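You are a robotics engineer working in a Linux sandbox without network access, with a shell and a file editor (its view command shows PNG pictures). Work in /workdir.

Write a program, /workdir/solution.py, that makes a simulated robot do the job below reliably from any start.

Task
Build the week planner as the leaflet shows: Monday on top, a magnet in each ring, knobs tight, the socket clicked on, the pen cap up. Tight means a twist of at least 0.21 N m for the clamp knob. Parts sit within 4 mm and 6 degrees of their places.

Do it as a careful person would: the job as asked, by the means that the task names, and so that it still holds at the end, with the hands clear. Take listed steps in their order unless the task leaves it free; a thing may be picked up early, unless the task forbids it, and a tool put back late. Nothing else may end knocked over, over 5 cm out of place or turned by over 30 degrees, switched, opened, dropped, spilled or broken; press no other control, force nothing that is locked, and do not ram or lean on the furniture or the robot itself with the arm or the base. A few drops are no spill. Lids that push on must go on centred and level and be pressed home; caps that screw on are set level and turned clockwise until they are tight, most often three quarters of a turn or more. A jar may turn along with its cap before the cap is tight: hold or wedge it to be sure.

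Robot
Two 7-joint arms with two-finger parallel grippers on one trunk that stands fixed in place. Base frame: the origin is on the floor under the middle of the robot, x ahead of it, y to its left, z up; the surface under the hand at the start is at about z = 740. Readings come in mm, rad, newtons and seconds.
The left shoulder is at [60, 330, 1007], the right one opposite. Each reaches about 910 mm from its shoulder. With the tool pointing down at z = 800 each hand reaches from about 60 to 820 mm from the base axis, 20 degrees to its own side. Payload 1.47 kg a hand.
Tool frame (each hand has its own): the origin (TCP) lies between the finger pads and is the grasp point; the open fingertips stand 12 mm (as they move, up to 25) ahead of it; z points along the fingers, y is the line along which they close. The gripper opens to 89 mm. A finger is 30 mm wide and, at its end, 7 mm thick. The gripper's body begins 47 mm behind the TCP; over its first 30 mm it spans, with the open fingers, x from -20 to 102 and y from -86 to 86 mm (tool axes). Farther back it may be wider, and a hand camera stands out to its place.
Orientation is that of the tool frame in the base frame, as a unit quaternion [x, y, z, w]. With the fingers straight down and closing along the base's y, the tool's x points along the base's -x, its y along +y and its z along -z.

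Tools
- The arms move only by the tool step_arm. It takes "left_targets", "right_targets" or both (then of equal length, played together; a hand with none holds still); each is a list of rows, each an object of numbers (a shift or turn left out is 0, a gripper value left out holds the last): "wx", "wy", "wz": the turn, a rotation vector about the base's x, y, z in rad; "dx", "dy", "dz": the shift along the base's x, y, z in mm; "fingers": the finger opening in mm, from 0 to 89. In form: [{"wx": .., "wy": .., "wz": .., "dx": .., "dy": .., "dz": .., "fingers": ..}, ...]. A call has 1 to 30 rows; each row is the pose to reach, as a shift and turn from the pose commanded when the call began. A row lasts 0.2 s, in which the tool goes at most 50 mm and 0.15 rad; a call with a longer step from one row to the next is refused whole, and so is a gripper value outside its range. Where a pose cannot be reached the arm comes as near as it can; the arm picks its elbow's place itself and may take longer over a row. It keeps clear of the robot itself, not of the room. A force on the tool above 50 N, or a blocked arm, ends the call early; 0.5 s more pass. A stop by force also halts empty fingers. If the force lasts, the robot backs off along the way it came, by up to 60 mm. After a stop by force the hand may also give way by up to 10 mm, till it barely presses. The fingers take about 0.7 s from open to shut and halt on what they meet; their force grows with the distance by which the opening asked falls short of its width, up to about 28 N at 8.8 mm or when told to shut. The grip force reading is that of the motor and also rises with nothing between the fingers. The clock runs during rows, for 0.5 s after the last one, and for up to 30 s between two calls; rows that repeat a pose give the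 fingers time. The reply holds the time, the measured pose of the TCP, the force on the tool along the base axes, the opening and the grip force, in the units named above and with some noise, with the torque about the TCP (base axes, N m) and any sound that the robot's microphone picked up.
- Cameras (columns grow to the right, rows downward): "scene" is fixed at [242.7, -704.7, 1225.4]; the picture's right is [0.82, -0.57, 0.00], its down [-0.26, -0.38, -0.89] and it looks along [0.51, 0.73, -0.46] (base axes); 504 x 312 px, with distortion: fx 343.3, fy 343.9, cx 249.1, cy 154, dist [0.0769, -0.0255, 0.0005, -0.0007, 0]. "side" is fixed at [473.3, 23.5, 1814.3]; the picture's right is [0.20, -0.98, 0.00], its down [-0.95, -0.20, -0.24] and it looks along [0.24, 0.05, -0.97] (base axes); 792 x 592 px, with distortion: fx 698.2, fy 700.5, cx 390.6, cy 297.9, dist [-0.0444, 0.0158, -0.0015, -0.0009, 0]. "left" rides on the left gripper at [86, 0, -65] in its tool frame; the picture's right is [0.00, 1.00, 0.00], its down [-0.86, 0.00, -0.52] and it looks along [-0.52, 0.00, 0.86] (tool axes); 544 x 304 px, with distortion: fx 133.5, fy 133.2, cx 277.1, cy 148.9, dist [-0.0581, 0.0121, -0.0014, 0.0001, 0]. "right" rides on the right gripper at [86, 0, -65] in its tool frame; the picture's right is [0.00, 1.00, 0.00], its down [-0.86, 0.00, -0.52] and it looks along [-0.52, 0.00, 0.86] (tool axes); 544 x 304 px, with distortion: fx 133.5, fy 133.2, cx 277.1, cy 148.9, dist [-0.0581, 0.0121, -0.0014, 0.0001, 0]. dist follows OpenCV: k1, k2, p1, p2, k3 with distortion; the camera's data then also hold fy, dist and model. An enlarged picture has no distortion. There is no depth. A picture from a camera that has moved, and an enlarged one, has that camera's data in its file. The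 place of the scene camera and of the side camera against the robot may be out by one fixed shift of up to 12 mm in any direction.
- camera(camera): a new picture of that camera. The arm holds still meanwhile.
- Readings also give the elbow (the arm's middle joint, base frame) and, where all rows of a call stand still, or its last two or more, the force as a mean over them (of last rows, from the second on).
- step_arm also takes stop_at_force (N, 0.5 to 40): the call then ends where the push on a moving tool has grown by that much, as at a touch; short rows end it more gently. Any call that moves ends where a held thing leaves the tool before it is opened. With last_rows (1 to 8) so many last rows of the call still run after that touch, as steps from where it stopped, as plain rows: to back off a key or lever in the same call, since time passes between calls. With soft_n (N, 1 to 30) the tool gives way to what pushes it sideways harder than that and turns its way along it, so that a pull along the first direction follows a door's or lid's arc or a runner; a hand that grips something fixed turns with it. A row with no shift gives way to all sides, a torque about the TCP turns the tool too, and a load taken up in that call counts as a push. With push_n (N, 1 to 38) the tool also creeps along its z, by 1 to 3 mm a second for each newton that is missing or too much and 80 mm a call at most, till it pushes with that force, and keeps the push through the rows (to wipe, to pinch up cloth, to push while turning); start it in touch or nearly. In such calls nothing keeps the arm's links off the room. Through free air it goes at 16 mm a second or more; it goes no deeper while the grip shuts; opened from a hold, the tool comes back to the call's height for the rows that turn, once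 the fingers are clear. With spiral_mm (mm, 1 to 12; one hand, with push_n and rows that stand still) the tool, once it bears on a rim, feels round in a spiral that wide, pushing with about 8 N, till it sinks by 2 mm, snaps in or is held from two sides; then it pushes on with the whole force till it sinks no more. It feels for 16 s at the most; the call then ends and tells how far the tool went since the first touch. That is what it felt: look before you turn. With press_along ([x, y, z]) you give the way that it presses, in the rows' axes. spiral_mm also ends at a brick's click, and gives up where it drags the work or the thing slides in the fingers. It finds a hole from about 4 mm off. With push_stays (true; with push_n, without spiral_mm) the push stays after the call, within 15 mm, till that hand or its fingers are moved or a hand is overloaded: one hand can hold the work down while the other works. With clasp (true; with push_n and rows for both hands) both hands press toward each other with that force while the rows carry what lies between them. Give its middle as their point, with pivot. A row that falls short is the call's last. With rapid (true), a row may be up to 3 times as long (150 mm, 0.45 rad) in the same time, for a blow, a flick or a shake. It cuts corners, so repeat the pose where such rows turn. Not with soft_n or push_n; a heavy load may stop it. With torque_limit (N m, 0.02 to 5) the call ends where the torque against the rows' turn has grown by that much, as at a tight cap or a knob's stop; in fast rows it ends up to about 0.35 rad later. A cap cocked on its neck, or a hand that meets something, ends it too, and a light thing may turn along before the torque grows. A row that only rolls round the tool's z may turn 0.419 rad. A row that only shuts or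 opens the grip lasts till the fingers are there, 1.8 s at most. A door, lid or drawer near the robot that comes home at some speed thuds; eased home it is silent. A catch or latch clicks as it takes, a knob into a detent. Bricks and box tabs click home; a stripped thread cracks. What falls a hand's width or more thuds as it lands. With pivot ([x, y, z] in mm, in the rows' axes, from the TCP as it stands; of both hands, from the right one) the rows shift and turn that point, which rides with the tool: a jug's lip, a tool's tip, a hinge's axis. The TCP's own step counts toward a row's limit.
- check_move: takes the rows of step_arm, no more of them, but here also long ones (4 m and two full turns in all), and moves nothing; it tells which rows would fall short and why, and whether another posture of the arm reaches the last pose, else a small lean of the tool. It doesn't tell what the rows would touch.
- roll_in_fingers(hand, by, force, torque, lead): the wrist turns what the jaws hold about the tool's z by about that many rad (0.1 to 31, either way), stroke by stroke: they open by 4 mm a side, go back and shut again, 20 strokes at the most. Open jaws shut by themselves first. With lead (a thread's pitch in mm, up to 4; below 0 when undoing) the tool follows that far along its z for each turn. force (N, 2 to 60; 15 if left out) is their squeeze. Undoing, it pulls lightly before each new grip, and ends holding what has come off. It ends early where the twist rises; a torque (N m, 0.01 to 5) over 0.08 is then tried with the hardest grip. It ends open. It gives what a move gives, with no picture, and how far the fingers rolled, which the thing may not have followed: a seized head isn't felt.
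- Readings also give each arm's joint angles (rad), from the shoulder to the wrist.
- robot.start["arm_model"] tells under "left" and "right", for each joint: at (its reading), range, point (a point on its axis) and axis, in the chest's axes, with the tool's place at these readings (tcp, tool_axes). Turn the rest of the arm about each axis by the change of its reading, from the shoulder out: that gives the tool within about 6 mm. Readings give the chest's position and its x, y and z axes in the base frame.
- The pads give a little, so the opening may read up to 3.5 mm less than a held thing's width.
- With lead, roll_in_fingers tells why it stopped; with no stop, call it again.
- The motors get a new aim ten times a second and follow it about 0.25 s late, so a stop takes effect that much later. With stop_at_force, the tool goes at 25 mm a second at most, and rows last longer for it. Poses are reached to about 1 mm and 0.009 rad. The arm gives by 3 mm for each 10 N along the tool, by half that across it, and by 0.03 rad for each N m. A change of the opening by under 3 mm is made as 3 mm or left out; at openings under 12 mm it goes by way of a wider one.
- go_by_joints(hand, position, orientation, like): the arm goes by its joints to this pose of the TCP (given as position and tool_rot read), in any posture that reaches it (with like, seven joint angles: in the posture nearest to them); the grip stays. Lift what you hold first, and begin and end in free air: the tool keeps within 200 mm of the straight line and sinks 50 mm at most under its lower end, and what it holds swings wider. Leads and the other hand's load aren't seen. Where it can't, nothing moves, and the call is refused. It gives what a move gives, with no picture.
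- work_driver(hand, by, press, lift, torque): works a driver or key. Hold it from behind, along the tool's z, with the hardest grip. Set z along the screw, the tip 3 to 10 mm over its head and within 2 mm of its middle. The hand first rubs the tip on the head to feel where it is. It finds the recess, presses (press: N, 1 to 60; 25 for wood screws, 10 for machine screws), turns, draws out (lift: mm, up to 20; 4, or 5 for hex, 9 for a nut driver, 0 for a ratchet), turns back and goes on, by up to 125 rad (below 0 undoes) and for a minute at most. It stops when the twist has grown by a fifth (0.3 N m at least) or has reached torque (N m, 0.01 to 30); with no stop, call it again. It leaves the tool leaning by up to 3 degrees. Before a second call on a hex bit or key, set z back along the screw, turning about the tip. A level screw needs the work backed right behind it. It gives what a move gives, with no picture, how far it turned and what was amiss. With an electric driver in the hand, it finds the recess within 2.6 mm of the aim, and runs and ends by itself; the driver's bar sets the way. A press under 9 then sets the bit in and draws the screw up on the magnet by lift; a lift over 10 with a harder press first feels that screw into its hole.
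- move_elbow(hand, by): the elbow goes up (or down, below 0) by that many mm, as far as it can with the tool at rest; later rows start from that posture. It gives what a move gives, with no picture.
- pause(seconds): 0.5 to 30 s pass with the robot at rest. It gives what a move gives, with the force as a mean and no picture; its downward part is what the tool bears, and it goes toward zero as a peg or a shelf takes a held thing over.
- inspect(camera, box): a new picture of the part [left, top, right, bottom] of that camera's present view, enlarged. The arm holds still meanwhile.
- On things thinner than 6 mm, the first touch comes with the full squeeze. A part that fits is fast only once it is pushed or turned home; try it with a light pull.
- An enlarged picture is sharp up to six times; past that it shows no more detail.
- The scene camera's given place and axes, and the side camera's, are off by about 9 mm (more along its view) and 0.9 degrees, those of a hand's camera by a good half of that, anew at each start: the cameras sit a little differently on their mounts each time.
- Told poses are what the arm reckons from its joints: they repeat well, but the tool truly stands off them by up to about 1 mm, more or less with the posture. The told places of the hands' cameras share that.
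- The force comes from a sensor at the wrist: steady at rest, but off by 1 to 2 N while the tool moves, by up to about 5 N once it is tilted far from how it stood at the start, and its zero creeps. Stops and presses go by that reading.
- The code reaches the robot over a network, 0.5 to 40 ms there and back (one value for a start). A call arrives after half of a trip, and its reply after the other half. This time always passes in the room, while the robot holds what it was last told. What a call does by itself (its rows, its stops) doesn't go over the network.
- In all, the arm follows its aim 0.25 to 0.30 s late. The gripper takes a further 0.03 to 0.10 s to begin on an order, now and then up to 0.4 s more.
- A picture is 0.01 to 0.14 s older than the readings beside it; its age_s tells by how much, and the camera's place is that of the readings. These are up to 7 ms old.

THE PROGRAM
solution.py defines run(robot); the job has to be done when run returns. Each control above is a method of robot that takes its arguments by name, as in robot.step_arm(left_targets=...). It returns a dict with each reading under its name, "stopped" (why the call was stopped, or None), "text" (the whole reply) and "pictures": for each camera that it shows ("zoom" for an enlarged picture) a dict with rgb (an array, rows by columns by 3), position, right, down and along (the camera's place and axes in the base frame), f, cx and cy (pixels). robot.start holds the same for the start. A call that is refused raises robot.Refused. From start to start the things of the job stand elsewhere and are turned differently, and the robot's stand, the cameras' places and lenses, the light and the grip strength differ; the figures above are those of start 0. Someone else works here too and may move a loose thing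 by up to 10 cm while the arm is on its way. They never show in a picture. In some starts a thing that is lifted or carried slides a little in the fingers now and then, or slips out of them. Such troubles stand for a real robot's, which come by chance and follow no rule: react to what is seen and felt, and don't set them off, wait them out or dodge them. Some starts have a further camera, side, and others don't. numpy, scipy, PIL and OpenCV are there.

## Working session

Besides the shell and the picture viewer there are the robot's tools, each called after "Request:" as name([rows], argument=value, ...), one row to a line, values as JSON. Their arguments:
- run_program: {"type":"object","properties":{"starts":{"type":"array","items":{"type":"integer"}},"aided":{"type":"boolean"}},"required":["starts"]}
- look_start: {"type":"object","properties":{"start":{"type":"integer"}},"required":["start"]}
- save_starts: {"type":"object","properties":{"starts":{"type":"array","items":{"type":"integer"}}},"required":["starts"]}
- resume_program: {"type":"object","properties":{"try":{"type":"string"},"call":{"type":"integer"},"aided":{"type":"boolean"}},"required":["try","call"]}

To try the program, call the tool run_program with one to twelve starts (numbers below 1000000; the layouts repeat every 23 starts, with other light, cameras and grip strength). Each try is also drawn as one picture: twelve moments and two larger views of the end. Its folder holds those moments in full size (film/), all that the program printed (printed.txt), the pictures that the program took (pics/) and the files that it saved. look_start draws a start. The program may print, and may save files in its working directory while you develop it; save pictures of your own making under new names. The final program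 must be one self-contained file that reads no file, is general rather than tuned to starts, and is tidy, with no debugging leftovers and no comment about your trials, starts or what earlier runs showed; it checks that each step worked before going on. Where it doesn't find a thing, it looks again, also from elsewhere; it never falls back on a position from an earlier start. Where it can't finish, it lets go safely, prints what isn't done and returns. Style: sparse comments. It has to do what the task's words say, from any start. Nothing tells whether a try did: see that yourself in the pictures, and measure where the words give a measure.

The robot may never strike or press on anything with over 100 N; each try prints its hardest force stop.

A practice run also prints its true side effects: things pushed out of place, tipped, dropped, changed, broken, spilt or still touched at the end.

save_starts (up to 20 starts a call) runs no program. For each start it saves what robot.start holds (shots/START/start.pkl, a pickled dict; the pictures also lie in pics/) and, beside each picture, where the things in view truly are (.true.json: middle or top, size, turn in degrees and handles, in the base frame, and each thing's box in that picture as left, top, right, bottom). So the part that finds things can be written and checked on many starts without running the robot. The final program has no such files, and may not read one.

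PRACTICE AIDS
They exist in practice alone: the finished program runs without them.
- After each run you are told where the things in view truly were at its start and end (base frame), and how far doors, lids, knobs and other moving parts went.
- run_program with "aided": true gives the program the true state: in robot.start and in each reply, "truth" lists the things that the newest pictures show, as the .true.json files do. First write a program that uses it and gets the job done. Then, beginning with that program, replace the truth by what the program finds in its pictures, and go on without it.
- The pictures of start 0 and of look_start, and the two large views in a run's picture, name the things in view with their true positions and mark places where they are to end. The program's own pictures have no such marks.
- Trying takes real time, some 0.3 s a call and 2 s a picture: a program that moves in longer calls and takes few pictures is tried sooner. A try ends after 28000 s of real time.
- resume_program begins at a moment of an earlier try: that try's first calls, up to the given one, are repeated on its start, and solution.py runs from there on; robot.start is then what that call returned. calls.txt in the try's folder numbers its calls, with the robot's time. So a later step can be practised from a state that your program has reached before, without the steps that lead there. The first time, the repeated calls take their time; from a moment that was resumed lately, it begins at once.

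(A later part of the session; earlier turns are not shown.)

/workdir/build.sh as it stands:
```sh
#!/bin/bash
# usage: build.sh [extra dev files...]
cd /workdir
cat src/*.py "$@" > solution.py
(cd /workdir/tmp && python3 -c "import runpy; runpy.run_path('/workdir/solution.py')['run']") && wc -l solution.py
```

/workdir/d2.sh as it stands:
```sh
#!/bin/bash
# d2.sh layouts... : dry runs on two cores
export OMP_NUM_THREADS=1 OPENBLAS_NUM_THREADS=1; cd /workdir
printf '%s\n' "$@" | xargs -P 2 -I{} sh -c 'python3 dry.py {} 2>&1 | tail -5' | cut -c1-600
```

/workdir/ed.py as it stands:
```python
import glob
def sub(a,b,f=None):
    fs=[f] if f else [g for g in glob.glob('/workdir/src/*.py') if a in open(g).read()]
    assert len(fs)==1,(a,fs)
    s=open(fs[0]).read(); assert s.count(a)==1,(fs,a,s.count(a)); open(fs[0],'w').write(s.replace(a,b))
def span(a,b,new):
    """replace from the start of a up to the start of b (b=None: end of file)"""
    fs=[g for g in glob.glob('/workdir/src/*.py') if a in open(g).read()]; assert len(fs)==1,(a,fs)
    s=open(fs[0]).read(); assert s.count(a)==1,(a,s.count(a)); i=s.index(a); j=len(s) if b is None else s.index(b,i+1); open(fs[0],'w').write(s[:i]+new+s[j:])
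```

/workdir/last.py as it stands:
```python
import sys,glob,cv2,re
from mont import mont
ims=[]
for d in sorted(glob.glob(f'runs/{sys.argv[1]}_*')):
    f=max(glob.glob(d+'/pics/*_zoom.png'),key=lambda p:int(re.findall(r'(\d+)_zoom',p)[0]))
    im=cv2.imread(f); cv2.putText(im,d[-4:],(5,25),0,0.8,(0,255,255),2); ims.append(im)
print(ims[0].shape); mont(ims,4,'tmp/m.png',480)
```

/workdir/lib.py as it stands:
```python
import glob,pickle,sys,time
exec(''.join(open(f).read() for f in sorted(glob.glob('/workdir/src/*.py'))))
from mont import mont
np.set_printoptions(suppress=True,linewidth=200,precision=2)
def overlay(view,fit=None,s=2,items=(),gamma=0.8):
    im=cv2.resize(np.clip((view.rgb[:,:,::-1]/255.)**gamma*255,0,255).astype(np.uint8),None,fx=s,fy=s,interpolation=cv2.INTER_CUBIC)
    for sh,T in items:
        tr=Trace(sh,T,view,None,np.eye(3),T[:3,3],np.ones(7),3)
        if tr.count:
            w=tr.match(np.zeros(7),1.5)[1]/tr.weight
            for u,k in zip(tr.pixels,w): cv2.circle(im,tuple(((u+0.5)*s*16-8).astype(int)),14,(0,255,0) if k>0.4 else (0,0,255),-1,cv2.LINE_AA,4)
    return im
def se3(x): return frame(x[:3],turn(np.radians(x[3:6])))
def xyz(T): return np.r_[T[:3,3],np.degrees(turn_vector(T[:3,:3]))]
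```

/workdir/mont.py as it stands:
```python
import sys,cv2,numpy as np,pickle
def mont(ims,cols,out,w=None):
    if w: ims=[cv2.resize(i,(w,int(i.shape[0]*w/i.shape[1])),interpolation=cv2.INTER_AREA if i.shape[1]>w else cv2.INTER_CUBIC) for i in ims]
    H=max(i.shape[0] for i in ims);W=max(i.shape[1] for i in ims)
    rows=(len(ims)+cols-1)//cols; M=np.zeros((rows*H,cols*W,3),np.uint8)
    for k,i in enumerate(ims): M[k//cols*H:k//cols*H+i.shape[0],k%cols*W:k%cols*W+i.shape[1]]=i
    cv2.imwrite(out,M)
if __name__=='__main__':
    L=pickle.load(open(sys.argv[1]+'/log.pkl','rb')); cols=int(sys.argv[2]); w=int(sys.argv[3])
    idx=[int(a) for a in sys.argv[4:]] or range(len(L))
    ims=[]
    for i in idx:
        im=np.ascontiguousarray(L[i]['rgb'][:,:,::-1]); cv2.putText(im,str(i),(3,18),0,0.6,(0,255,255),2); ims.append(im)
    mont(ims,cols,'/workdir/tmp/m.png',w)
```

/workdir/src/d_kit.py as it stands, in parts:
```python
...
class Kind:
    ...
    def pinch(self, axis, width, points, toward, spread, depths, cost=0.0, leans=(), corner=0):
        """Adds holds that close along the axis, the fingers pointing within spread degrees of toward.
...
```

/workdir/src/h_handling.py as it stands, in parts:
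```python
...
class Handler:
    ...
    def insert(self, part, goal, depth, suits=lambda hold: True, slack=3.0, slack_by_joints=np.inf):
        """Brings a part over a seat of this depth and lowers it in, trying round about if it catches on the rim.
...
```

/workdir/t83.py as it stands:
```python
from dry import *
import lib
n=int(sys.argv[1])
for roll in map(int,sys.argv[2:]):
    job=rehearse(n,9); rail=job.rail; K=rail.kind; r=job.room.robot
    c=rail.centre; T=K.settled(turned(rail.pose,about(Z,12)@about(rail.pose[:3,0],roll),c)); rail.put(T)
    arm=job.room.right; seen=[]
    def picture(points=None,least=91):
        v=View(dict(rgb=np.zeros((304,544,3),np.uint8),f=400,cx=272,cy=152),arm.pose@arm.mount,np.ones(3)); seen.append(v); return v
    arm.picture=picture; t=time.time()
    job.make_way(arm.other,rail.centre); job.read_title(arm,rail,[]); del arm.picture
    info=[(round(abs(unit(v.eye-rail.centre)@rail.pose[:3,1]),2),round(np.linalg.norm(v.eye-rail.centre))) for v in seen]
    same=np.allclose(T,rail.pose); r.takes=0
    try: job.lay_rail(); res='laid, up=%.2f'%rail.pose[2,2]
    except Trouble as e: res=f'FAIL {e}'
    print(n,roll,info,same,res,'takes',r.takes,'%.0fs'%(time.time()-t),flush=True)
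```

```bash
cd /workdir && sed -n 282,422p src/h_handling.py; grep -n "class Spot" -A14 src/g_*.py | cut -d- -f2-; grep -n "def table_spot" -A22 src/*.py | cut -d- -f3-; sed -n 145,150p src/i_job.py
```

```text
        """Checks that a part sits where it was put."""
        view = self.view_on_site(arm, part, grown(part, part.pose, 30))
        sighting = Sighting(part.kind, part.pose, [view], (2, 2, 2, 1, 1, 1))
        miss = flattened(placed(sighting.pose, part.shape.middle) - part.centre, unit(view.eye - part.centre))
        if sighting.quality < 0.25 or np.linalg.norm(miss) > 4:
            part.put(part.pose)
            raise Trouble(f'the {part.name} is not in its place')

    def take(self, part, leg):
        berth, giver, self.handled = leg.take, part.carrier, part
        arm, hold = berth.arm, berth.hold
        if not isinstance(giver, Arm):
            part.put(berth.pose, giver)
            self.make_way(arm.other, part.centre)
        tool = self.tried = part.pose @ berth.grasp
        arm.travel(backed(tool), [tool, shifted(tool, berth.spot.lift)], leg.like, berth.opening)
        self.look_at(arm, part)
        misses = sum(gap(tool, T)[0] < 25 for T in self.room.setbacks)
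        self.pinch(part, berth, backed(part.pose @ berth.grasp, -2 * (misses % 3 == 2)))
        part.put(arm.pose @ inverse(hold.tool), arm)
        part.hold, part.looks = hold, None
        self.look_in_hand(arm, part)
        if isinstance(giver, Arm):
            giver.grip(min(giver.width + 16, 89))
            giver.line(backed(giver.aim))
            self.park(giver)
        else:
            arm.shift(berth.spot.lift, 15)
        self.look_in_hand(arm, part)

    @staticmethod
    def pinch(part, berth, tool):
        """Moves in and shuts the fingers on a part, a little higher each time that they catch on what is under it."""
        arm, hold = berth.arm, berth.hold
        blocked = arm.line(backed(tool, 35)) or arm.line(tool, 5, stop_at_force=8) and gap(arm.pose, tool)[0] > 4
        for _ in range(0 if blocked else 4):
            arm.grip(max(hold.width - 12, 0))
            caught = arm.width > hold.width + 2.5
            if hold.fits(arm.width) and not caught:
                return
            arm.grip(berth.opening)
            if not caught:
                break
            tool = shifted(tool, 1.7 * Z)
            arm.line(backed(tool, 10))
            arm.line(tool, 5, stop_at_force=8)
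        arm.line(backed(tool))
        raise Trouble(f'the fingers do not close on the {part.name}')

    def carry(self, part, berth):
        """Brings the held part to where its straight way into the spot begins."""
        arm = berth.arm
        tool = self.tried = berth.pose @ inverse(part.offset)
        self.make_way(arm.other, tool[:3, 3])
        arm.travel(shifted(tool, berth.spot.lift), [tool, berth.spot.way_out(tool)])
        self.look_in_hand(arm, part)

    def bring(self, part, goal):
        """Carries the part to just before the goal, changing the hold on the way if need be."""
        if part.pose is None:
            raise Trouble(f'the {part.name} is not to be seen')
        if isinstance(part.carrier, Arm):
            berth = Planner(self.room, part).berth(part.carrier, part.hold, goal)
            if berth:
                self.carry(part, berth)
                return berth
            self.put_away(part.carrier, part)
        for _ in range(4):
            planner, start = Planner(self.room, part), self.here(part)
            legs = planner.direct(start, goal)
            if not legs and part.kind.slender:
                legs = planner.handover(start, goal)
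            if legs:
                for leg in legs:
                    self.take(part, leg)
                    self.carry(part, leg.leave)
                return legs[-1].leave
            if not planner.berths(start, 1):
                self.clear_round(part)
                continue
            yaws = (0, 90, 180, 270)[:1 if part.kind.round and part.pose[2, 2] > 0.9 else 4]
            legs = planner.relay(start, self.free_spots(part, RELAY_POINTS, part.kind.ups, yaws), goal)
            if not legs:
                ups = sorted(part.kind.ups, key=lambda up: abs(abs(up[2]) - abs(part.pose[2, 2])), reverse=True)
                stops = self.free_spots(part, RELAY_POINTS, ups, yaws, (0, 9))
                legs = next(filter(None, (planner.direct(start, stop) for stop in stops)), [])
            if not legs:
                break
            self.take(part, legs[0])
            self.carry(part, legs[0].leave)
            self.set_down(part, legs[0].leave)
        raise Trouble(f'there is no way to bring the {part.name} to its place')

    def attempt(self, step, *arguments):
        """Runs a step; after a mishap it frees the hands, looks round again and tries another way."""
        self.room.setbacks = []
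        for mishaps in itertools.count():
            try:
                if mishaps:
                    self.recover()
                return step(*arguments)
            except Trouble:
                self.room.setbacks.append(self.tried)
                if mishaps == RETRIES:
                    raise

    def recover(self):
        for arm in self.room.arms:
            self.free_hand(arm)
        self.survey()

    def free_hand(self, arm):
        """Puts down what the hand holds, or leaves it where it is caught, and draws back from whatever is near."""
        for part in [part for part in self.room.parts if part.carrier is arm]:
            try:
                self.put_away(arm, part)
            except Snag:
                part.check_held()
                part.put(part.pose)
                arm.grip(min(arm.width + 20, 89))
        if arm.hand_boxes().at(arm.pose).clearance(arm.obstacles()) < 8:
            arm.line(backed(arm.aim), 10, stop_at_force=10)

    def stand_clear(self):
        for step, arm in itertools.product((self.free_hand, self.park), self.room.arms):
            with contextlib.suppress(Trouble):
                step(arm)

    def put_away(self, arm, part):
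        """Sets a held part down wherever its hold allows."""
        if not part.hold.fits(arm.width):
            return part.put(None)
        planner, kind = Planner(self.room, part), part.kind
        for rise in (0, 5, 12, 24):
            for spot in self.free_spots(part, places_near(part), kind.ups, (0, 90, 45, 135), [rise]):
                for poses in (spot.poses, [T @ flip for T in spot.poses for flip in kind.lookalikes]):
                    berth = planner.berth(arm, part.hold, Spot(poses, spot.lift))
                    if berth:
                        self.carry(part, berth)
                        return self.set_down(part, berth)
        raise Trouble(f'there is no room to put the {part.name} down')
12:class Spot:
    """Where a part is met: the poses that serve equally, the straight way out and the holds that suit."""

    def __init__(self, poses, lift=45 * Z, suits=lambda hold: True, loose=False):
        self.poses, self.lift, self.suits, self.loose, self.known = poses, lift, suits, loose, {}

    def way_out(self, tool):
        """Where the empty hand goes: back along its fingers, or up out of a deep seat."""
        return shifted(tool, self.lift) if np.linalg.norm(self.lift) > 62 and tool[2, 2] < -0.8 else backed(tool)


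class Berth:
    """One arm's way to take or leave a part at a spot with one hold."""

    def __init__(self, arm, hold, spot, pose, grasp, opening, postures, costs):
        self.fit_in(self.strips[level], self.site(0, RIDGE_Y, height), POST_FOOT + POST_BODY - height)

    def lay_rail(self):
        self.fit_in(self.rail, self.site(0, RIDGE_Y, POST_FOOT + POST_BODY), POST_LENGTH - POST_BODY)

    def screw_knob(self, side):
```

```bash
cd /workdir && cat > tmp/e1.py <<'E'
from ed import sub
sub('''    return kind.pinch(Y, 22, points, -Z, 45, (6, 1, -4)).pinch(Z, 20, points, Y, 180, (7,), 1.5)
''','''    kind.pinch(Y, 22, points, -Z, 45, (6, 1, -4)).pinch(Z, 20, points, Y, 180, (7,), 1.5)
    return kind.pinch(Y, 22, points, Z, 30, (6, 1), 2.0)
''')
E
python3 -c "import sys; sys.path.insert(0,'.'); exec(open('tmp/e1.py').read())"
export OMP_NUM_THREADS=1 OPENBLAS_NUM_THREADS=1; (timeout 280 python3 t83.py 1 180 -90 0 2>&1 | tail -5 | cut -c1-300) & (timeout 280 python3 t83.py 4 180 90 0 2>&1 | tail -5 | cut -c1-300); wait
```

```text
1 180 [(np.float64(0.81), 358)] True laid, up=1.00 takes 2 8s
1 -90 [(np.float64(0.94), 199)] True laid, up=1.00 takes 2 10s
1 0 [(np.float64(0.81), 358)] True laid, up=1.00 takes 1 4s
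4 180 [(np.float64(0.66), 358)] True laid, up=1.00 takes 2 9s
4 90 [(np.float64(0.94), 199)] True laid, up=1.00 takes 2 9s
4 0 [(np.float64(0.66), 358)] True laid, up=1.00 takes 1 5s
```

```bash
cd /workdir && awk 'length>120' src/*.py; timeout 200 ./d2.sh 7 12; ./build.sh && cp solution.py bak/solution_084.py && cp -r src bak/src_19b && python3 -m pyflakes solution.py 2>&1 | head -3
```

```text
12 [734.  44.] 1:5 2:2 5:2 11:2 20:2 23:1/26s 580 91s
  drag True [787. 340. 743.] [747. 140. 743.] 0.6s
7 [734.  20.] 1:3 2:2 6:2 7:2 11:2 20:2 23:1/26s 596 102s
2533 solution.py
python3.13: No module named pyflakes
```

Request:
run_program(starts=[8005,8010,8011,8012,8013,8014,8015,8016,8017,8018,8019])

```text
start 8005: the program ran to its end; ended at 2071 s after 1460 calls; force stops 0; side effects: none; picture: runs/084_start8005/film.png
truly, at the start (base frame, mm): planner base middle [703.0, 21.0, 760.0], turned -62.0 degrees; grooved post middle [691.0, -155.0, 751.0], turned -90.0 degrees; grooved post middle [689.0, -228.0, 751.0], turned -89.0 degrees; head rail middle [645.0, -279.0, 750.0], turned 3.0 degrees; day strip middle [775.0, 368.0, 755.0], turned -89.0 degrees; pin magnet middle [528.0, 147.0, 751.0], turned -100.0 degrees; day strip middle [576.0, 314.0, 755.0], turned -66.0 degrees; pin magnet middle [524.0, 100.0, 751.0], turned -114.0 degrees; day strip middle [752.0, 355.0, 759.0], turned -90.0 degrees; pin magnet middle [536.0, 33.0, 751.0], turned -92.0 degrees; day strip middle [644.0, 355.0, 759.0], turned -90.0 degrees; pin magnet middle [542.0, -5.0, 751.0], turned -91.0 degrees; day strip middle [680.0, 355.0, 759.0], turned -90.0 degrees; pin magnet middle [521.0, -87.0, 751.0], turned -92.0 degrees; planner pen middle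 [825.0, 320.0, 751.0], turned -180.0 degrees; mini eraser middle [886.0, -358.0, 753.0], turned -17.0 degrees
truly, at the end (base frame, mm): planner base middle [723.0, 19.0, 760.0], turned -90.0 degrees; grooved post middle [742.0, -96.0, 856.0], turned 89.0 degrees; grooved post middle [744.0, 134.0, 856.0], turned -91.0 degrees; head rail middle [744.0, 18.0, 944.0], turned 89.0 degrees; day strip middle [743.0, 18.0, 795.0], turned -90.0 degrees; pin magnet middle [729.0, 56.0, 824.0], turned -90.0 degrees; day strip middle [743.0, 19.0, 825.0], turned -90.0 degrees; pin magnet middle [728.0, 20.0, 886.0], turned -94.0 degrees; day strip middle [743.0, 19.0, 855.0], turned -90.0 degrees; pin magnet middle [728.0, -17.0, 916.0], turned -91.0 degrees; day strip middle [743.0, 19.0, 885.0], turned -90.0 degrees; pin magnet middle [728.0, -16.0, 797.0], turned 90.0 degrees; day strip middle [743.0, 19.0, 915.0], turned -90.0 degrees; pin magnet middle [728.0, -53.0, 855.0], turned -90.0 degrees; planner pen middle [688.0, -93.0, 835.0], turned -61.0 degrees; mini eraser middle [693.0, 79.0, 761.0], turned 90.0 degrees
The week planner is built.

start 8010: the program ran to its end; ended at 2422 s after 1751 calls; force stops 0; side effects: none; picture: runs/084_start8010/film.png
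truly, at the start (base frame, mm): planner base middle [715.0, 41.0, 760.0], turned -112.0 degrees; grooved post middle [742.0, -152.0, 751.0], turned -89.0 degrees; grooved post middle [679.0, -207.0, 751.0], turned -92.0 degrees; head rail middle [748.0, -273.0, 750.0], turned 6.0 degrees; day strip middle [716.0, 355.0, 759.0], turned -90.0 degrees; pin magnet middle [541.0, 194.0, 751.0], turned -104.0 degrees; day strip middle [536.0, 356.0, 755.0], turned -81.0 degrees; pin magnet middle [575.0, 97.0, 751.0], turned -94.0 degrees; day strip middle [773.0, 363.0, 755.0], turned -91.0 degrees; pin magnet middle [513.0, 76.0, 751.0], turned -72.0 degrees; day strip middle [628.0, 345.0, 759.0], turned -92.0 degrees; pin magnet middle [570.0, 15.0, 751.0], turned -85.0 degrees; day strip middle [662.0, 341.0, 759.0], turned -88.0 degrees; pin magnet middle [540.0, -59.0, 751.0], turned -74.0 degrees; planner pen middle [825.0, 320.0, 751.0], turned -180.0 degrees; mini eraser middle [773.0, -349.0, 753.0], turned -16.0 degrees
truly, at the end (base frame, mm): planner base middle [712.0, 15.0, 760.0], turned -94.0 degrees; grooved post middle [724.0, -102.0, 856.0], turned 86.0 degrees; grooved post middle [740.0, 128.0, 856.0], turned -95.0 degrees; head rail middle [732.0, 14.0, 944.0], turned 86.0 degrees; day strip middle [732.0, 12.0, 795.0], turned -94.0 degrees; pin magnet middle [721.0, 50.0, 824.0], turned -94.0 degrees; day strip middle [732.0, 12.0, 825.0], turned -94.0 degrees; pin magnet middle [715.0, -22.0, 796.0], turned -94.0 degrees; day strip middle [732.0, 13.0, 855.0], turned -94.0 degrees; pin magnet middle [718.0, 15.0, 884.0], turned -94.0 degrees; day strip middle [732.0, 13.0, 885.0], turned -94.0 degrees; pin magnet middle [713.0, -57.0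, 856.0], turned -94.0 degrees; day strip middle [732.0, 13.0, 915.0], turned -94.0 degrees; pin magnet middle [715.0, -22.0, 913.0], turned -94.0 degrees; planner pen middle [670.0, -95.0, 835.0], turned -79.0 degrees; mini eraser middle [687.0, 76.0, 761.0], turned -94.0 degrees
The week planner is built.

start 8011: the program ran to its end; ended at 2744 s after 1994 calls; force stops 0; side effects: none; picture: runs/084_start8011/film.png
truly, at the start (base frame, mm): planner base middle [699.0, 53.0, 760.0], turned -115.0 degrees; grooved post middle [714.0, -154.0, 751.0], turned -82.0 degrees; grooved post middle [696.0, -228.0, 751.0], turned -89.0 degrees; head rail middle [666.0, -284.0, 750.0], turned 4.0 degrees; day strip middle [729.0, 360.0, 759.0], turned -90.0 degrees; pin magnet middle [559.0, 146.0, 751.0], turned -70.0 degrees; day strip middle [553.0, 373.0, 755.0], turned -90.0 degrees; pin magnet middle [531.0, 94.0, 751.0], turned -107.0 degrees; day strip middle [787.0, 340.0, 743.0], turned -91.0 degrees; pin magnet middle [531.0, 46.0, 751.0], turned -88.0 degrees; day strip middle [573.0, 353.0, 743.0], turned -90.0 degrees; pin magnet middle [555.0, -9.0, 751.0], turned -87.0 degrees; day strip middle [671.0, 333.0, 759.0], turned -105.0 degrees; pin magnet middle [535.0, -97.0, 751.0], turned -76.0 degrees; planner pen middle [825.0, 320.0, 751.0], turned -180.0 degrees; mini eraser middle [879.0, -278.0, 753.0], turned -8.0 degrees
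truly, at the end (base frame, mm): planner base middle [721.0, 17.0, 760.0], turned -91.0 degrees; grooved post middle [739.0, -98.0, 856.0], turned 89.0 degrees; grooved post middle [744.0, 132.0, 856.0], turned -92.0 degrees; head rail middle [741.0, 16.0, 944.0], turned 89.0 degrees; day strip middle [741.0, 17.0, 795.0], turned -91.0 degrees; pin magnet middle [726.0, -19.0, 796.0], turned -91.0 degrees; day strip middle [742.0, 16.0, 825.0], turned -91.0 degrees; pin magnet middle [727.0, 19.0, 885.0], turned -91.0 degrees; day strip middle [742.0, 16.0, 855.0], turned -91.0 degrees; pin magnet middle [726.0, -18.0, 914.0], turned -92.0 degrees; day strip middle [741.0, 17.0, 885.0], turned -91.0 degrees; pin magnet middle [728.0, 52.0, 825.0], turned -91.0 degrees; day strip middle [741.0, 17.0, 915.0], turned -91.0 degrees; pin magnet middle [726.0, -54.0, 855.0], turned -91.0 degrees; planner pen middle [682.0, -94.0, 835.0], turned 38.0 degrees; mini eraser middle [692.0, 77.0, 761.0], turned 89.0 degrees
The week planner is built.

start 8012: the program ran to its end; ended at 1743 s after 1145 calls; force stops 0; side effects: planner magnet is still touched; picture: runs/084_start8012/film.png
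truly, at the start (base frame, mm): planner base middle [712.0, 63.0, 760.0], turned -103.0 degrees; grooved post middle [620.0, -153.0, 751.0], turned -86.0 degrees; grooved post middle [701.0, -216.0, 751.0], turned -86.0 degrees; head rail middle [674.0, -272.0, 750.0], turned 0.0 degrees; day strip middle [716.0, 355.0, 759.0], turned -90.0 degrees; pin magnet middle [596.0, 131.0, 751.0], turned -82.0 degrees; day strip middle [556.0, 355.0, 755.0], turned -92.0 degrees; pin magnet middle [543.0, 140.0, 751.0], turned -94.0 degrees; day strip middle [859.0, 355.0, 755.0], turned -90.0 degrees; pin magnet middle [555.0, 70.0, 751.0], turned -84.0 degrees; day strip middle [520.0, 284.0, 755.0], turned -90.0 degrees; pin magnet middle [535.0, 16.0, 751.0], turned -63.0 degrees; day strip middle [642.0, 356.0, 759.0], turned -74.0 degrees; pin magnet middle [538.0, -41.0, 751.0], turned -76.0 degrees; planner pen middle [825.0, 320.0, 751.0], turned -180.0 degrees; mini eraser middle [867.0, -357.0, 753.0], turned 23.0 degrees
truly, at the end (base frame, mm): planner base middle [722.0, 27.0, 760.0], turned -93.0 degrees; grooved post middle [737.0, -88.0, 857.0], turned 87.0 degrees; grooved post middle [747.0, 141.0, 856.0], turned -93.0 degrees; head rail middle [742.0, 26.0, 944.0], turned 88.0 degrees; day strip middle [742.0, 27.0, 795.0], turned -92.0 degrees; pin magnet middle [543.0, -220.0, 752.0], turned -142.0 degrees; day strip middle [742.0, 26.0, 825.0], turned -92.0 degrees; pin magnet middle [543.0, 140.0, 751.0], turned -94.0 degrees; day strip middle [742.0, 26.0, 855.0], turned -92.0 degrees; pin magnet middle [603.0, 220.0, 752.0], turned -69.0 degrees; day strip middle [742.0, 27.0, 885.0], turned -93.0 degrees; pin magnet middle [440.0, -520.0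, 990.0], turned -98.0 degrees; day strip middle [742.0, 26.0, 915.0], turned -93.0 degrees; pin magnet middle [725.0, -9.0, 916.0], turned -92.0 degrees; planner pen middle [825.0, 320.0, 751.0], turned -180.0 degrees; mini eraser middle [867.0, -357.0, 753.0], turned 23.0 degrees
Stopped, as the right arm has no way to [536. 217. 803.]. Not done: the Tuesday magnet, the Wednesday magnet, the Thursday magnet, the Friday magnet, checking the magnets, the eraser, the socket, checking the magnets again, the pen, a last look at the magnets.

start 8013: the program ran to its end; ended at 2591 s after 1926 calls; force stops 0; side effects: none; picture: runs/084_start8013/film.png
truly, at the start (base frame, mm): planner base middle [791.0, 38.0, 760.0], turned -88.0 degrees; grooved post middle [670.0, -137.0, 751.0], turned -85.0 degrees; grooved post middle [682.0, -205.0, 751.0], turned -98.0 degrees; head rail middle [751.0, -281.0, 750.0], turned 1.0 degrees; day strip middle [716.0, 355.0, 759.0], turned -90.0 degrees; pin magnet middle [682.0, 169.0, 751.0], turned -111.0 degrees; day strip middle [544.0, 331.0, 755.0], turned -88.0 degrees; pin magnet middle [674.0, 1.0, 751.0], turned -64.0 degrees; day strip middle [773.0, 369.0, 755.0], turned -91.0 degrees; pin magnet middle [519.0, 61.0, 751.0], turned -61.0 degrees; day strip middle [623.0, 358.0, 759.0], turned -92.0 degrees; pin magnet middle [554.0, 13.0, 751.0], turned -117.0 degrees; day strip middle [680.0, 355.0, 759.0], turned -90.0 degrees; pin magnet middle [663.0, 63.0, 751.0], turned -57.0 degrees; planner pen middle [825.0, 320.0, 751.0], turned -180.0 degrees; mini eraser middle [829.0, -356.0, 753.0], turned 10.0 degrees
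truly, at the end (base frame, mm): planner base middle [717.0, 41.0, 760.0], turned -92.0 degrees; grooved post middle [732.0, -75.0, 856.0], turned 88.0 degrees; grooved post middle [742.0, 155.0, 856.0], turned -93.0 degrees; head rail middle [737.0, 40.0, 944.0], turned 87.0 degrees; day strip middle [737.0, 38.0, 795.0], turned -92.0 degrees; pin magnet middle [721.0, 4.0, 795.0], turned -92.0 degrees; day strip middle [737.0, 38.0, 825.0], turned -92.0 degrees; pin magnet middle [722.0, 42.0, 883.0], turned -93.0 degrees; day strip middle [737.0, 38.0, 855.0], turned -92.0 degrees; pin magnet middle [721.0, 6.0, 914.0], turned -93.0 degrees; day strip middle [737.0, 40.0, 885.0], turned -92.0 degrees; pin magnet middle [724.0, 76.0, 824.0], turned -92.0 degrees; day strip middle [737.0, 40.0, 915.0], turned -92.0 degrees; pin magnet middle [719.0, -30.0, 854.0], turned 88.0 degrees; planner pen middle [675.0, -69.0, 836.0], turned -62.0 degrees; mini eraser middle [689.0, 101.0, 761.0], turned 88.0 degrees
The week planner is built.

start 8014: the program ran to its end; ended at 3762 s after 3099 calls; force stops 0; side effects: none; picture: runs/084_start8014/film.png
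truly, at the start (base frame, mm): planner base middle [765.0, 61.0, 760.0], turned -98.0 degrees; grooved post middle [729.0, -162.0, 751.0], turned -84.0 degrees; grooved post middle [690.0, -214.0, 751.0], turned -91.0 degrees; head rail middle [713.0, -274.0, 750.0], turned -5.0 degrees; day strip middle [716.0, 355.0, 759.0], turned -90.0 degrees; pin magnet middle [602.0, 134.0, 751.0], turned -94.0 degrees; day strip middle [566.0, 308.0, 755.0], turned -79.0 degrees; pin magnet middle [651.0, 59.0, 751.0], turned -57.0 degrees; day strip middle [778.0, 349.0, 755.0], turned -97.0 degrees; pin magnet middle [521.0, 86.0, 751.0], turned -81.0 degrees; day strip middle [644.0, 355.0, 759.0], turned -90.0 degrees; pin magnet middle [607.0, -47.0, 751.0], turned -75.0 degrees; day strip middle [680.0, 355.0, 759.0], turned -90.0 degrees; pin magnet middle [535.0, -12.0, 751.0], turned -63.0 degrees; planner pen middle [825.0, 320.0, 751.0], turned -180.0 degrees; mini eraser middle [770.0, -376.0, 753.0], turned 9.0 degrees
truly, at the end (base frame, mm): planner base middle [718.0, 14.0, 760.0], turned -92.0 degrees; grooved post middle [733.0, -102.0, 856.0], turned 87.0 degrees; grooved post middle [743.0, 128.0, 856.0], turned -92.0 degrees; head rail middle [738.0, 12.0, 944.0], turned 87.0 degrees; day strip middle [738.0, 13.0, 795.0], turned -92.0 degrees; pin magnet middle [74.0, 148.0, 55.0], turned -169.0 degrees; day strip middle [738.0, 12.0, 825.0], turned -92.0 degrees; pin magnet middle [725.0, 50.0, 826.0], turned -92.0 degrees; day strip middle [738.0, 12.0, 855.0], turned -93.0 degrees; pin magnet middle [722.0, -22.0, 794.0], turned 88.0 degrees; day strip middle [738.0, 13.0, 885.0], turned -93.0 degrees; pin magnet middle [721.0, -58.0, 855.0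], turned -93.0 degrees; day strip middle [738.0, 13.0, 915.0], turned -92.0 degrees; pin magnet middle [722.0, -21.0, 915.0], turned -92.0 degrees; planner pen middle [825.0, 320.0, 751.0], turned -180.0 degrees; mini eraser middle [770.0, -376.0, 753.0], turned 9.0 degrees
Stopped, as no magnet is to be seen. Not done: checking the magnets, the eraser, the socket, checking the magnets again, the pen, a last look at the magnets.

start 8015: the program ran to its end; ended at 2099 s after 1475 calls; force stops 0; side effects: none; picture: runs/084_start8015/film.png
truly, at the start (base frame, mm): planner base middle [700.0, 74.0, 760.0], turned -112.0 degrees; grooved post middle [689.0, -129.0, 751.0], turned -95.0 degrees; grooved post middle [614.0, -200.0, 751.0], turned -100.0 degrees; head rail middle [709.0, -272.0, 750.0], turned 5.0 degrees; day strip middle [716.0, 355.0, 759.0], turned -90.0 degrees; pin magnet middle [534.0, 180.0, 751.0], turned -75.0 degrees; day strip middle [577.0, 353.0, 755.0], turned -94.0 degrees; pin magnet middle [552.0, 124.0, 751.0], turned -112.0 degrees; day strip middle [788.0, 362.0, 755.0], turned -86.0 degrees; pin magnet middle [517.0, 62.0, 751.0], turned -90.0 degrees; day strip middle [644.0, 355.0, 759.0], turned -90.0 degrees; pin magnet middle [544.0, 17.0, 751.0], turned -112.0 degrees; day strip middle [680.0, 355.0, 759.0], turned -90.0 degrees; pin magnet middle [514.0, -58.0, 751.0], turned -98.0 degrees; planner pen middle [825.0, 320.0, 751.0], turned -180.0 degrees; mini eraser middle [804.0, -356.0, 753.0], turned 35.0 degrees
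truly, at the end (base frame, mm): planner base middle [720.0, 42.0, 760.0], turned -96.0 degrees; grooved post middle [727.0, -74.0, 856.0], turned 83.0 degrees; grooved post middle [752.0, 154.0, 856.0], turned -97.0 degrees; head rail middle [739.0, 40.0, 944.0], turned 84.0 degrees; day strip middle [740.0, 41.0, 795.0], turned -96.0 degrees; pin magnet middle [729.0, 78.0, 827.0], turned -97.0 degrees; day strip middle [740.0, 40.0, 825.0], turned -96.0 degrees; pin magnet middle [721.0, 7.0, 796.0], turned -97.0 degrees; day strip middle [740.0, 41.0, 855.0], turned -96.0 degrees; pin magnet middle [721.0, 6.0, 917.0], turned -97.0 degrees; day strip middle [740.0, 41.0, 885.0], turned -96.0 degrees; pin magnet middle [718.0, -27.0, 856.0], turned -95.0 degrees; day strip middle [739.0, 41.0, 915.0], turned -96.0 degrees; pin magnet middle [725.0, 43.0, 886.0], turned 83.0 degrees; planner pen middle [672.0, -64.0, 835.0], turned -54.0 degrees; mini eraser middle [696.0, 106.0, 761.0], turned 84.0 degrees
The week planner is built.

start 8016: the program ran to its end; ended at 1989 s after 1400 calls; force stops 0; side effects: none; picture: runs/084_start8016/film.png
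truly, at the start (base frame, mm): planner base middle [715.0, 46.0, 760.0], turned -82.0 degrees; grooved post middle [751.0, -145.0, 751.0], turned -98.0 degrees; grooved post middle [706.0, -211.0, 751.0], turned -87.0 degrees; head rail middle [787.0, -288.0, 750.0], turned -1.0 degrees; day strip middle [729.0, 356.0, 759.0], turned -90.0 degrees; pin magnet middle [596.0, 77.0, 751.0], turned -79.0 degrees; day strip middle [578.0, 347.0, 743.0], turned -90.0 degrees; pin magnet middle [561.0, 170.0, 751.0], turned -83.0 degrees; day strip middle [774.0, 380.0, 755.0], turned -89.0 degrees; pin magnet middle [600.0, 124.0, 751.0], turned -77.0 degrees; day strip middle [541.0, 359.0, 755.0], turned -96.0 degrees; pin magnet middle [605.0, -17.0, 751.0], turned -118.0 degrees; day strip middle [627.0, 376.0, 759.0], turned -92.0 degrees; pin magnet middle [598.0, -134.0, 751.0], turned -67.0 degrees; planner pen middle [825.0, 320.0, 751.0], turned -180.0 degrees; mini eraser middle [820.0, -369.0, 753.0], turned -25.0 degrees
truly, at the end (base frame, mm): planner base middle [723.0, 43.0, 760.0], turned -93.0 degrees; grooved post middle [736.0, -73.0, 856.0], turned 86.0 degrees; grooved post middle [750.0, 157.0, 856.0], turned -94.0 degrees; head rail middle [743.0, 42.0, 944.0], turned 86.0 degrees; day strip middle [743.0, 41.0, 795.0], turned -93.0 degrees; pin magnet middle [731.0, 80.0, 827.0], turned -93.0 degrees; day strip middle [743.0, 43.0, 825.0], turned -93.0 degrees; pin magnet middle [729.0, 44.0, 886.0], turned 86.0 degrees; day strip middle [743.0, 42.0, 855.0], turned -93.0 degrees; pin magnet middle [726.0, 8.0, 797.0], turned 87.0 degrees; day strip middle [743.0, 43.0, 885.0], turned -93.0 degrees; pin magnet middle [724.0, -27.0, 856.0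], turned -93.0 degrees; day strip middle [743.0, 43.0, 915.0], turned -93.0 degrees; pin magnet middle [726.0, 10.0, 915.0], turned 86.0 degrees; planner pen middle [682.0, -66.0, 835.0], turned -64.0 degrees; mini eraser middle [697.0, 105.0, 761.0], turned 86.0 degrees
The week planner is built.

start 8017: the program ran to its end; ended at 2573 s after 2414 calls; force stops 0; side effects: none; picture: runs/084_start8017/film.png
truly, at the start (base frame, mm): planner base middle [715.0, 34.0, 760.0], turned -76.0 degrees; grooved post middle [727.0, -156.0, 751.0], turned -95.0 degrees; grooved post middle [692.0, -228.0, 751.0], turned -88.0 degrees; head rail middle [688.0, -289.0, 750.0], turned -2.0 degrees; day strip middle [716.0, 355.0, 759.0], turned -90.0 degrees; pin magnet middle [519.0, 143.0, 751.0], turned -88.0 degrees; day strip middle [544.0, 294.0, 755.0], turned -71.0 degrees; pin magnet middle [587.0, 122.0, 751.0], turned -93.0 degrees; day strip middle [752.0, 355.0, 759.0], turned -90.0 degrees; pin magnet middle [525.0, 41.0, 751.0], turned -88.0 degrees; day strip middle [640.0, 379.0, 759.0], turned -96.0 degrees; pin magnet middle [594.0, -75.0, 751.0], turned -88.0 degrees; day strip middle [680.0, 355.0, 759.0], turned -90.0 degrees; pin magnet middle [516.0, -2.0, 751.0], turned -117.0 degrees; planner pen middle [825.0, 320.0, 751.0], turned -180.0 degrees; mini eraser middle [823.0, -379.0, 753.0], turned 27.0 degrees
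truly, at the end (base frame, mm): planner base middle [624.0, 28.0, 760.0], turned -90.0 degrees; grooved post middle [645.0, -88.0, 857.0], turned 0.0 degrees; grooved post middle [644.0, 143.0, 856.0], turned -90.0 degrees; head rail middle [688.0, -289.0, 750.0], turned -2.0 degrees; day strip middle [619.0, 521.0, 755.0], turned -1.0 degrees; pin magnet middle [519.0, 143.0, 751.0], turned -88.0 degrees; day strip middle [544.0, 294.0, 755.0], turned -71.0 degrees; pin magnet middle [621.0, 221.0, 752.0], turned -93.0 degrees; day strip middle [752.0, 355.0, 759.0], turned -90.0 degrees; pin magnet middle [525.0, 41.0, 751.0], turned -88.0 degrees; day strip middle [640.0, 379.0, 759.0], turned -96.0 degrees; pin magnet middle [541.0, -160.0, 752.0], turned -88.0 degrees; day strip middle [680.0, 355.0, 759.0], turned -90.0 degrees; pin magnet middle [516.0, -2.0, 751.0], turned -117.0 degrees; planner pen middle [825.0, 320.0, 751.0], turned -180.0 degrees; mini eraser middle [823.0, -379.0, 753.0], turned 27.0 degrees
Stopped, as the Friday strip does not go in. Not done: the Friday strip, the Thursday strip, the Wednesday strip, the Tuesday strip, the Monday strip, the head rail, the right knob, the left knob, finding the rings, pushing the planner back, the Monday magnet, the Tuesday magnet, the Wednesday magnet, the Thursday magnet, the Friday magnet, checking the magnets, the eraser, the socket, checking the magnets again, the pen, a last look at the magnets.

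start 8018: the program ran to its end; ended at 1934 s after 1315 calls; force stops 0; side effects: none; picture: runs/084_start8018/film.png
truly, at the start (base frame, mm): planner base middle [748.0, 31.0, 760.0], turned -105.0 degrees; grooved post middle [719.0, -170.0, 751.0], turned -92.0 degrees; grooved post middle [753.0, -218.0, 751.0], turned -88.0 degrees; head rail middle [700.0, -272.0, 750.0], turned 2.0 degrees; day strip middle [729.0, 356.0, 759.0], turned -90.0 degrees; pin magnet middle [603.0, 171.0, 751.0], turned -81.0 degrees; day strip middle [573.0, 326.0, 755.0], turned -96.0 degrees; pin magnet middle [623.0, 55.0, 751.0], turned -108.0 degrees; day strip middle [781.0, 393.0, 755.0], turned -88.0 degrees; pin magnet middle [552.0, 89.0, 751.0], turned -116.0 degrees; day strip middle [637.0, 354.0, 759.0], turned -96.0 degrees; pin magnet middle [606.0, -69.0, 751.0], turned -62.0 degrees; day strip middle [680.0, 355.0, 759.0], turned -90.0 degrees; pin magnet middle [535.0, -62.0, 751.0], turned -102.0 degrees; planner pen middle [825.0, 320.0, 751.0], turned -180.0 degrees; mini eraser middle [779.0, -375.0, 753.0], turned -3.0 degrees
truly, at the end (base frame, mm): planner base middle [720.0, 6.0, 760.0], turned -95.0 degrees; grooved post middle [730.0, -110.0, 856.0], turned 85.0 degrees; grooved post middle [749.0, 118.0, 857.0], turned -95.0 degrees; head rail middle [740.0, 3.0, 944.0], turned 85.0 degrees; day strip middle [739.0, 4.0, 795.0], turned -95.0 degrees; pin magnet middle [728.0, 42.0, 824.0], turned -95.0 degrees; day strip middle [740.0, 3.0, 825.0], turned -95.0 degrees; pin magnet middle [722.0, -30.0, 796.0], turned 85.0 degrees; day strip middle [740.0, 4.0, 855.0], turned -95.0 degrees; pin magnet middle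 [725.0, 6.0, 886.0], turned -95.0 degrees; day strip middle [739.0, 4.0, 885.0], turned -95.0 degrees; pin magnet middle [719.0, -67.0, 855.0], turned -95.0 degrees; day strip middle [739.0, 4.0, 915.0], turned -95.0 degrees; pin magnet middle [722.0, -31.0, 914.0], turned -94.0 degrees; planner pen middle [675.0, -104.0, 835.0], turned -64.0 degrees; mini eraser middle [694.0, 67.0, 761.0], turned -95.0 degrees
The week planner is built.

start 8019: the program ran to its end; ended at 2696 s after 1711 calls; force stops 0; side effects: none; picture: runs/084_start8019/film.png
truly, at the start (base frame, mm): planner base middle [692.0, 75.0, 760.0], turned -79.0 degrees; grooved post middle [612.0, -155.0, 751.0], turned -80.0 degrees; grooved post middle [750.0, -226.0, 751.0], turned -89.0 degrees; head rail middle [660.0, -275.0, 750.0], turned 4.0 degrees; day strip middle [716.0, 355.0, 759.0], turned -90.0 degrees; pin magnet middle [567.0, 199.0, 751.0], turned -72.0 degrees; day strip middle [556.0, 358.0, 755.0], turned -70.0 degrees; pin magnet middle [514.0, 53.0, 751.0], turned -81.0 degrees; day strip middle [859.0, 265.0, 755.0], turned -89.0 degrees; pin magnet middle [558.0, 48.0, 751.0], turned -90.0 degrees; day strip middle [626.0, 372.0, 759.0], turned -87.0 degrees; pin magnet middle [536.0, 0.0, 751.0], turned -80.0 degrees; day strip middle [680.0, 355.0, 759.0], turned -90.0 degrees; pin magnet middle [510.0, -73.0, 751.0], turned -87.0 degrees; planner pen middle [825.0, 320.0, 751.0], turned -180.0 degrees; mini eraser middle [781.0, -349.0, 753.0], turned -2.0 degrees
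truly, at the end (base frame, mm): planner base middle [623.0, 36.0, 760.0], turned -90.0 degrees; grooved post middle [643.0, -79.0, 856.0], turned 90.0 degrees; grooved post middle [644.0, 151.0, 856.0], turned -91.0 degrees; head rail middle [643.0, 37.0, 944.0], turned 90.0 degrees; day strip middle [643.0, 35.0, 795.0], turned -90.0 degrees; pin magnet middle [629.0, 74.0, 825.0], turned -89.0 degrees; day strip middle [643.0, 37.0, 825.0], turned -90.0 degrees; pin magnet middle [628.0, 37.0, 886.0], turned 90.0 degrees; day strip middle [643.0, 37.0, 855.0], turned -90.0 degrees; pin magnet middle [628.0, 0.0, 796.0], turned 90.0 degrees; day strip middle [643.0, 36.0, 885.0], turned -90.0 degrees; pin magnet middle [628.0, 0.0, 915.0], turned -90.0 degrees; day strip middle [643.0, 36.0, 915.0], turned -90.0 degrees; pin magnet middle [628.0, -35.0, 854.0], turned 89.0 degrees; planner pen middle [892.0, 36.0, 748.0], turned -50.0 degrees; mini eraser middle [593.0, 96.0, 761.0], turned 90.0 degrees
Stopped, as the pen is out of reach. Not done: the pen, a last look at the magnets.
```

```bash
cd /workdir; cmp solution.py bak/solution_084.py && echo same; python3 last.py 084; cp tmp/m.png tmp/m1.png; python3 - <<'E'
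import cv2, numpy as np
ims=[]
for s in (8012,8014,8017,8019):
    im=cv2.imread(f'/workdir/runs/084_start{s}/film.png')[:600]
    cv2.putText(im,str(s),(60,30),0,1,(0,255,255),2); ims.append(cv2.resize(im,(960,450),interpolation=cv2.INTER_AREA))
cv2.imwrite('/workdir/tmp/m2.png',np.vstack([np.hstack(ims[:2]),np.hstack(ims[2:])]))
E
for s in 8012 8014 8017 8019; do awk '{$1=$2=$3=""; print}' runs/084_start$s/calls.txt | sort | uniq -c | sort -rn | head -8 | tr '\n' ';' | tr -s ' '; echo; done
```

```text
same
(307, 544, 3)
 709 step_arm; 247 go_by_joints; 179 inspect; 10 roll_in_fingers;
 1891 step_arm; 601 go_by_joints; 594 inspect; 10 roll_in_fingers;
 1806 step_arm; 334 inspect; 274 go_by_joints;
 932 step_arm; 445 go_by_joints; 321 inspect; 10 roll_in_fingers;
```

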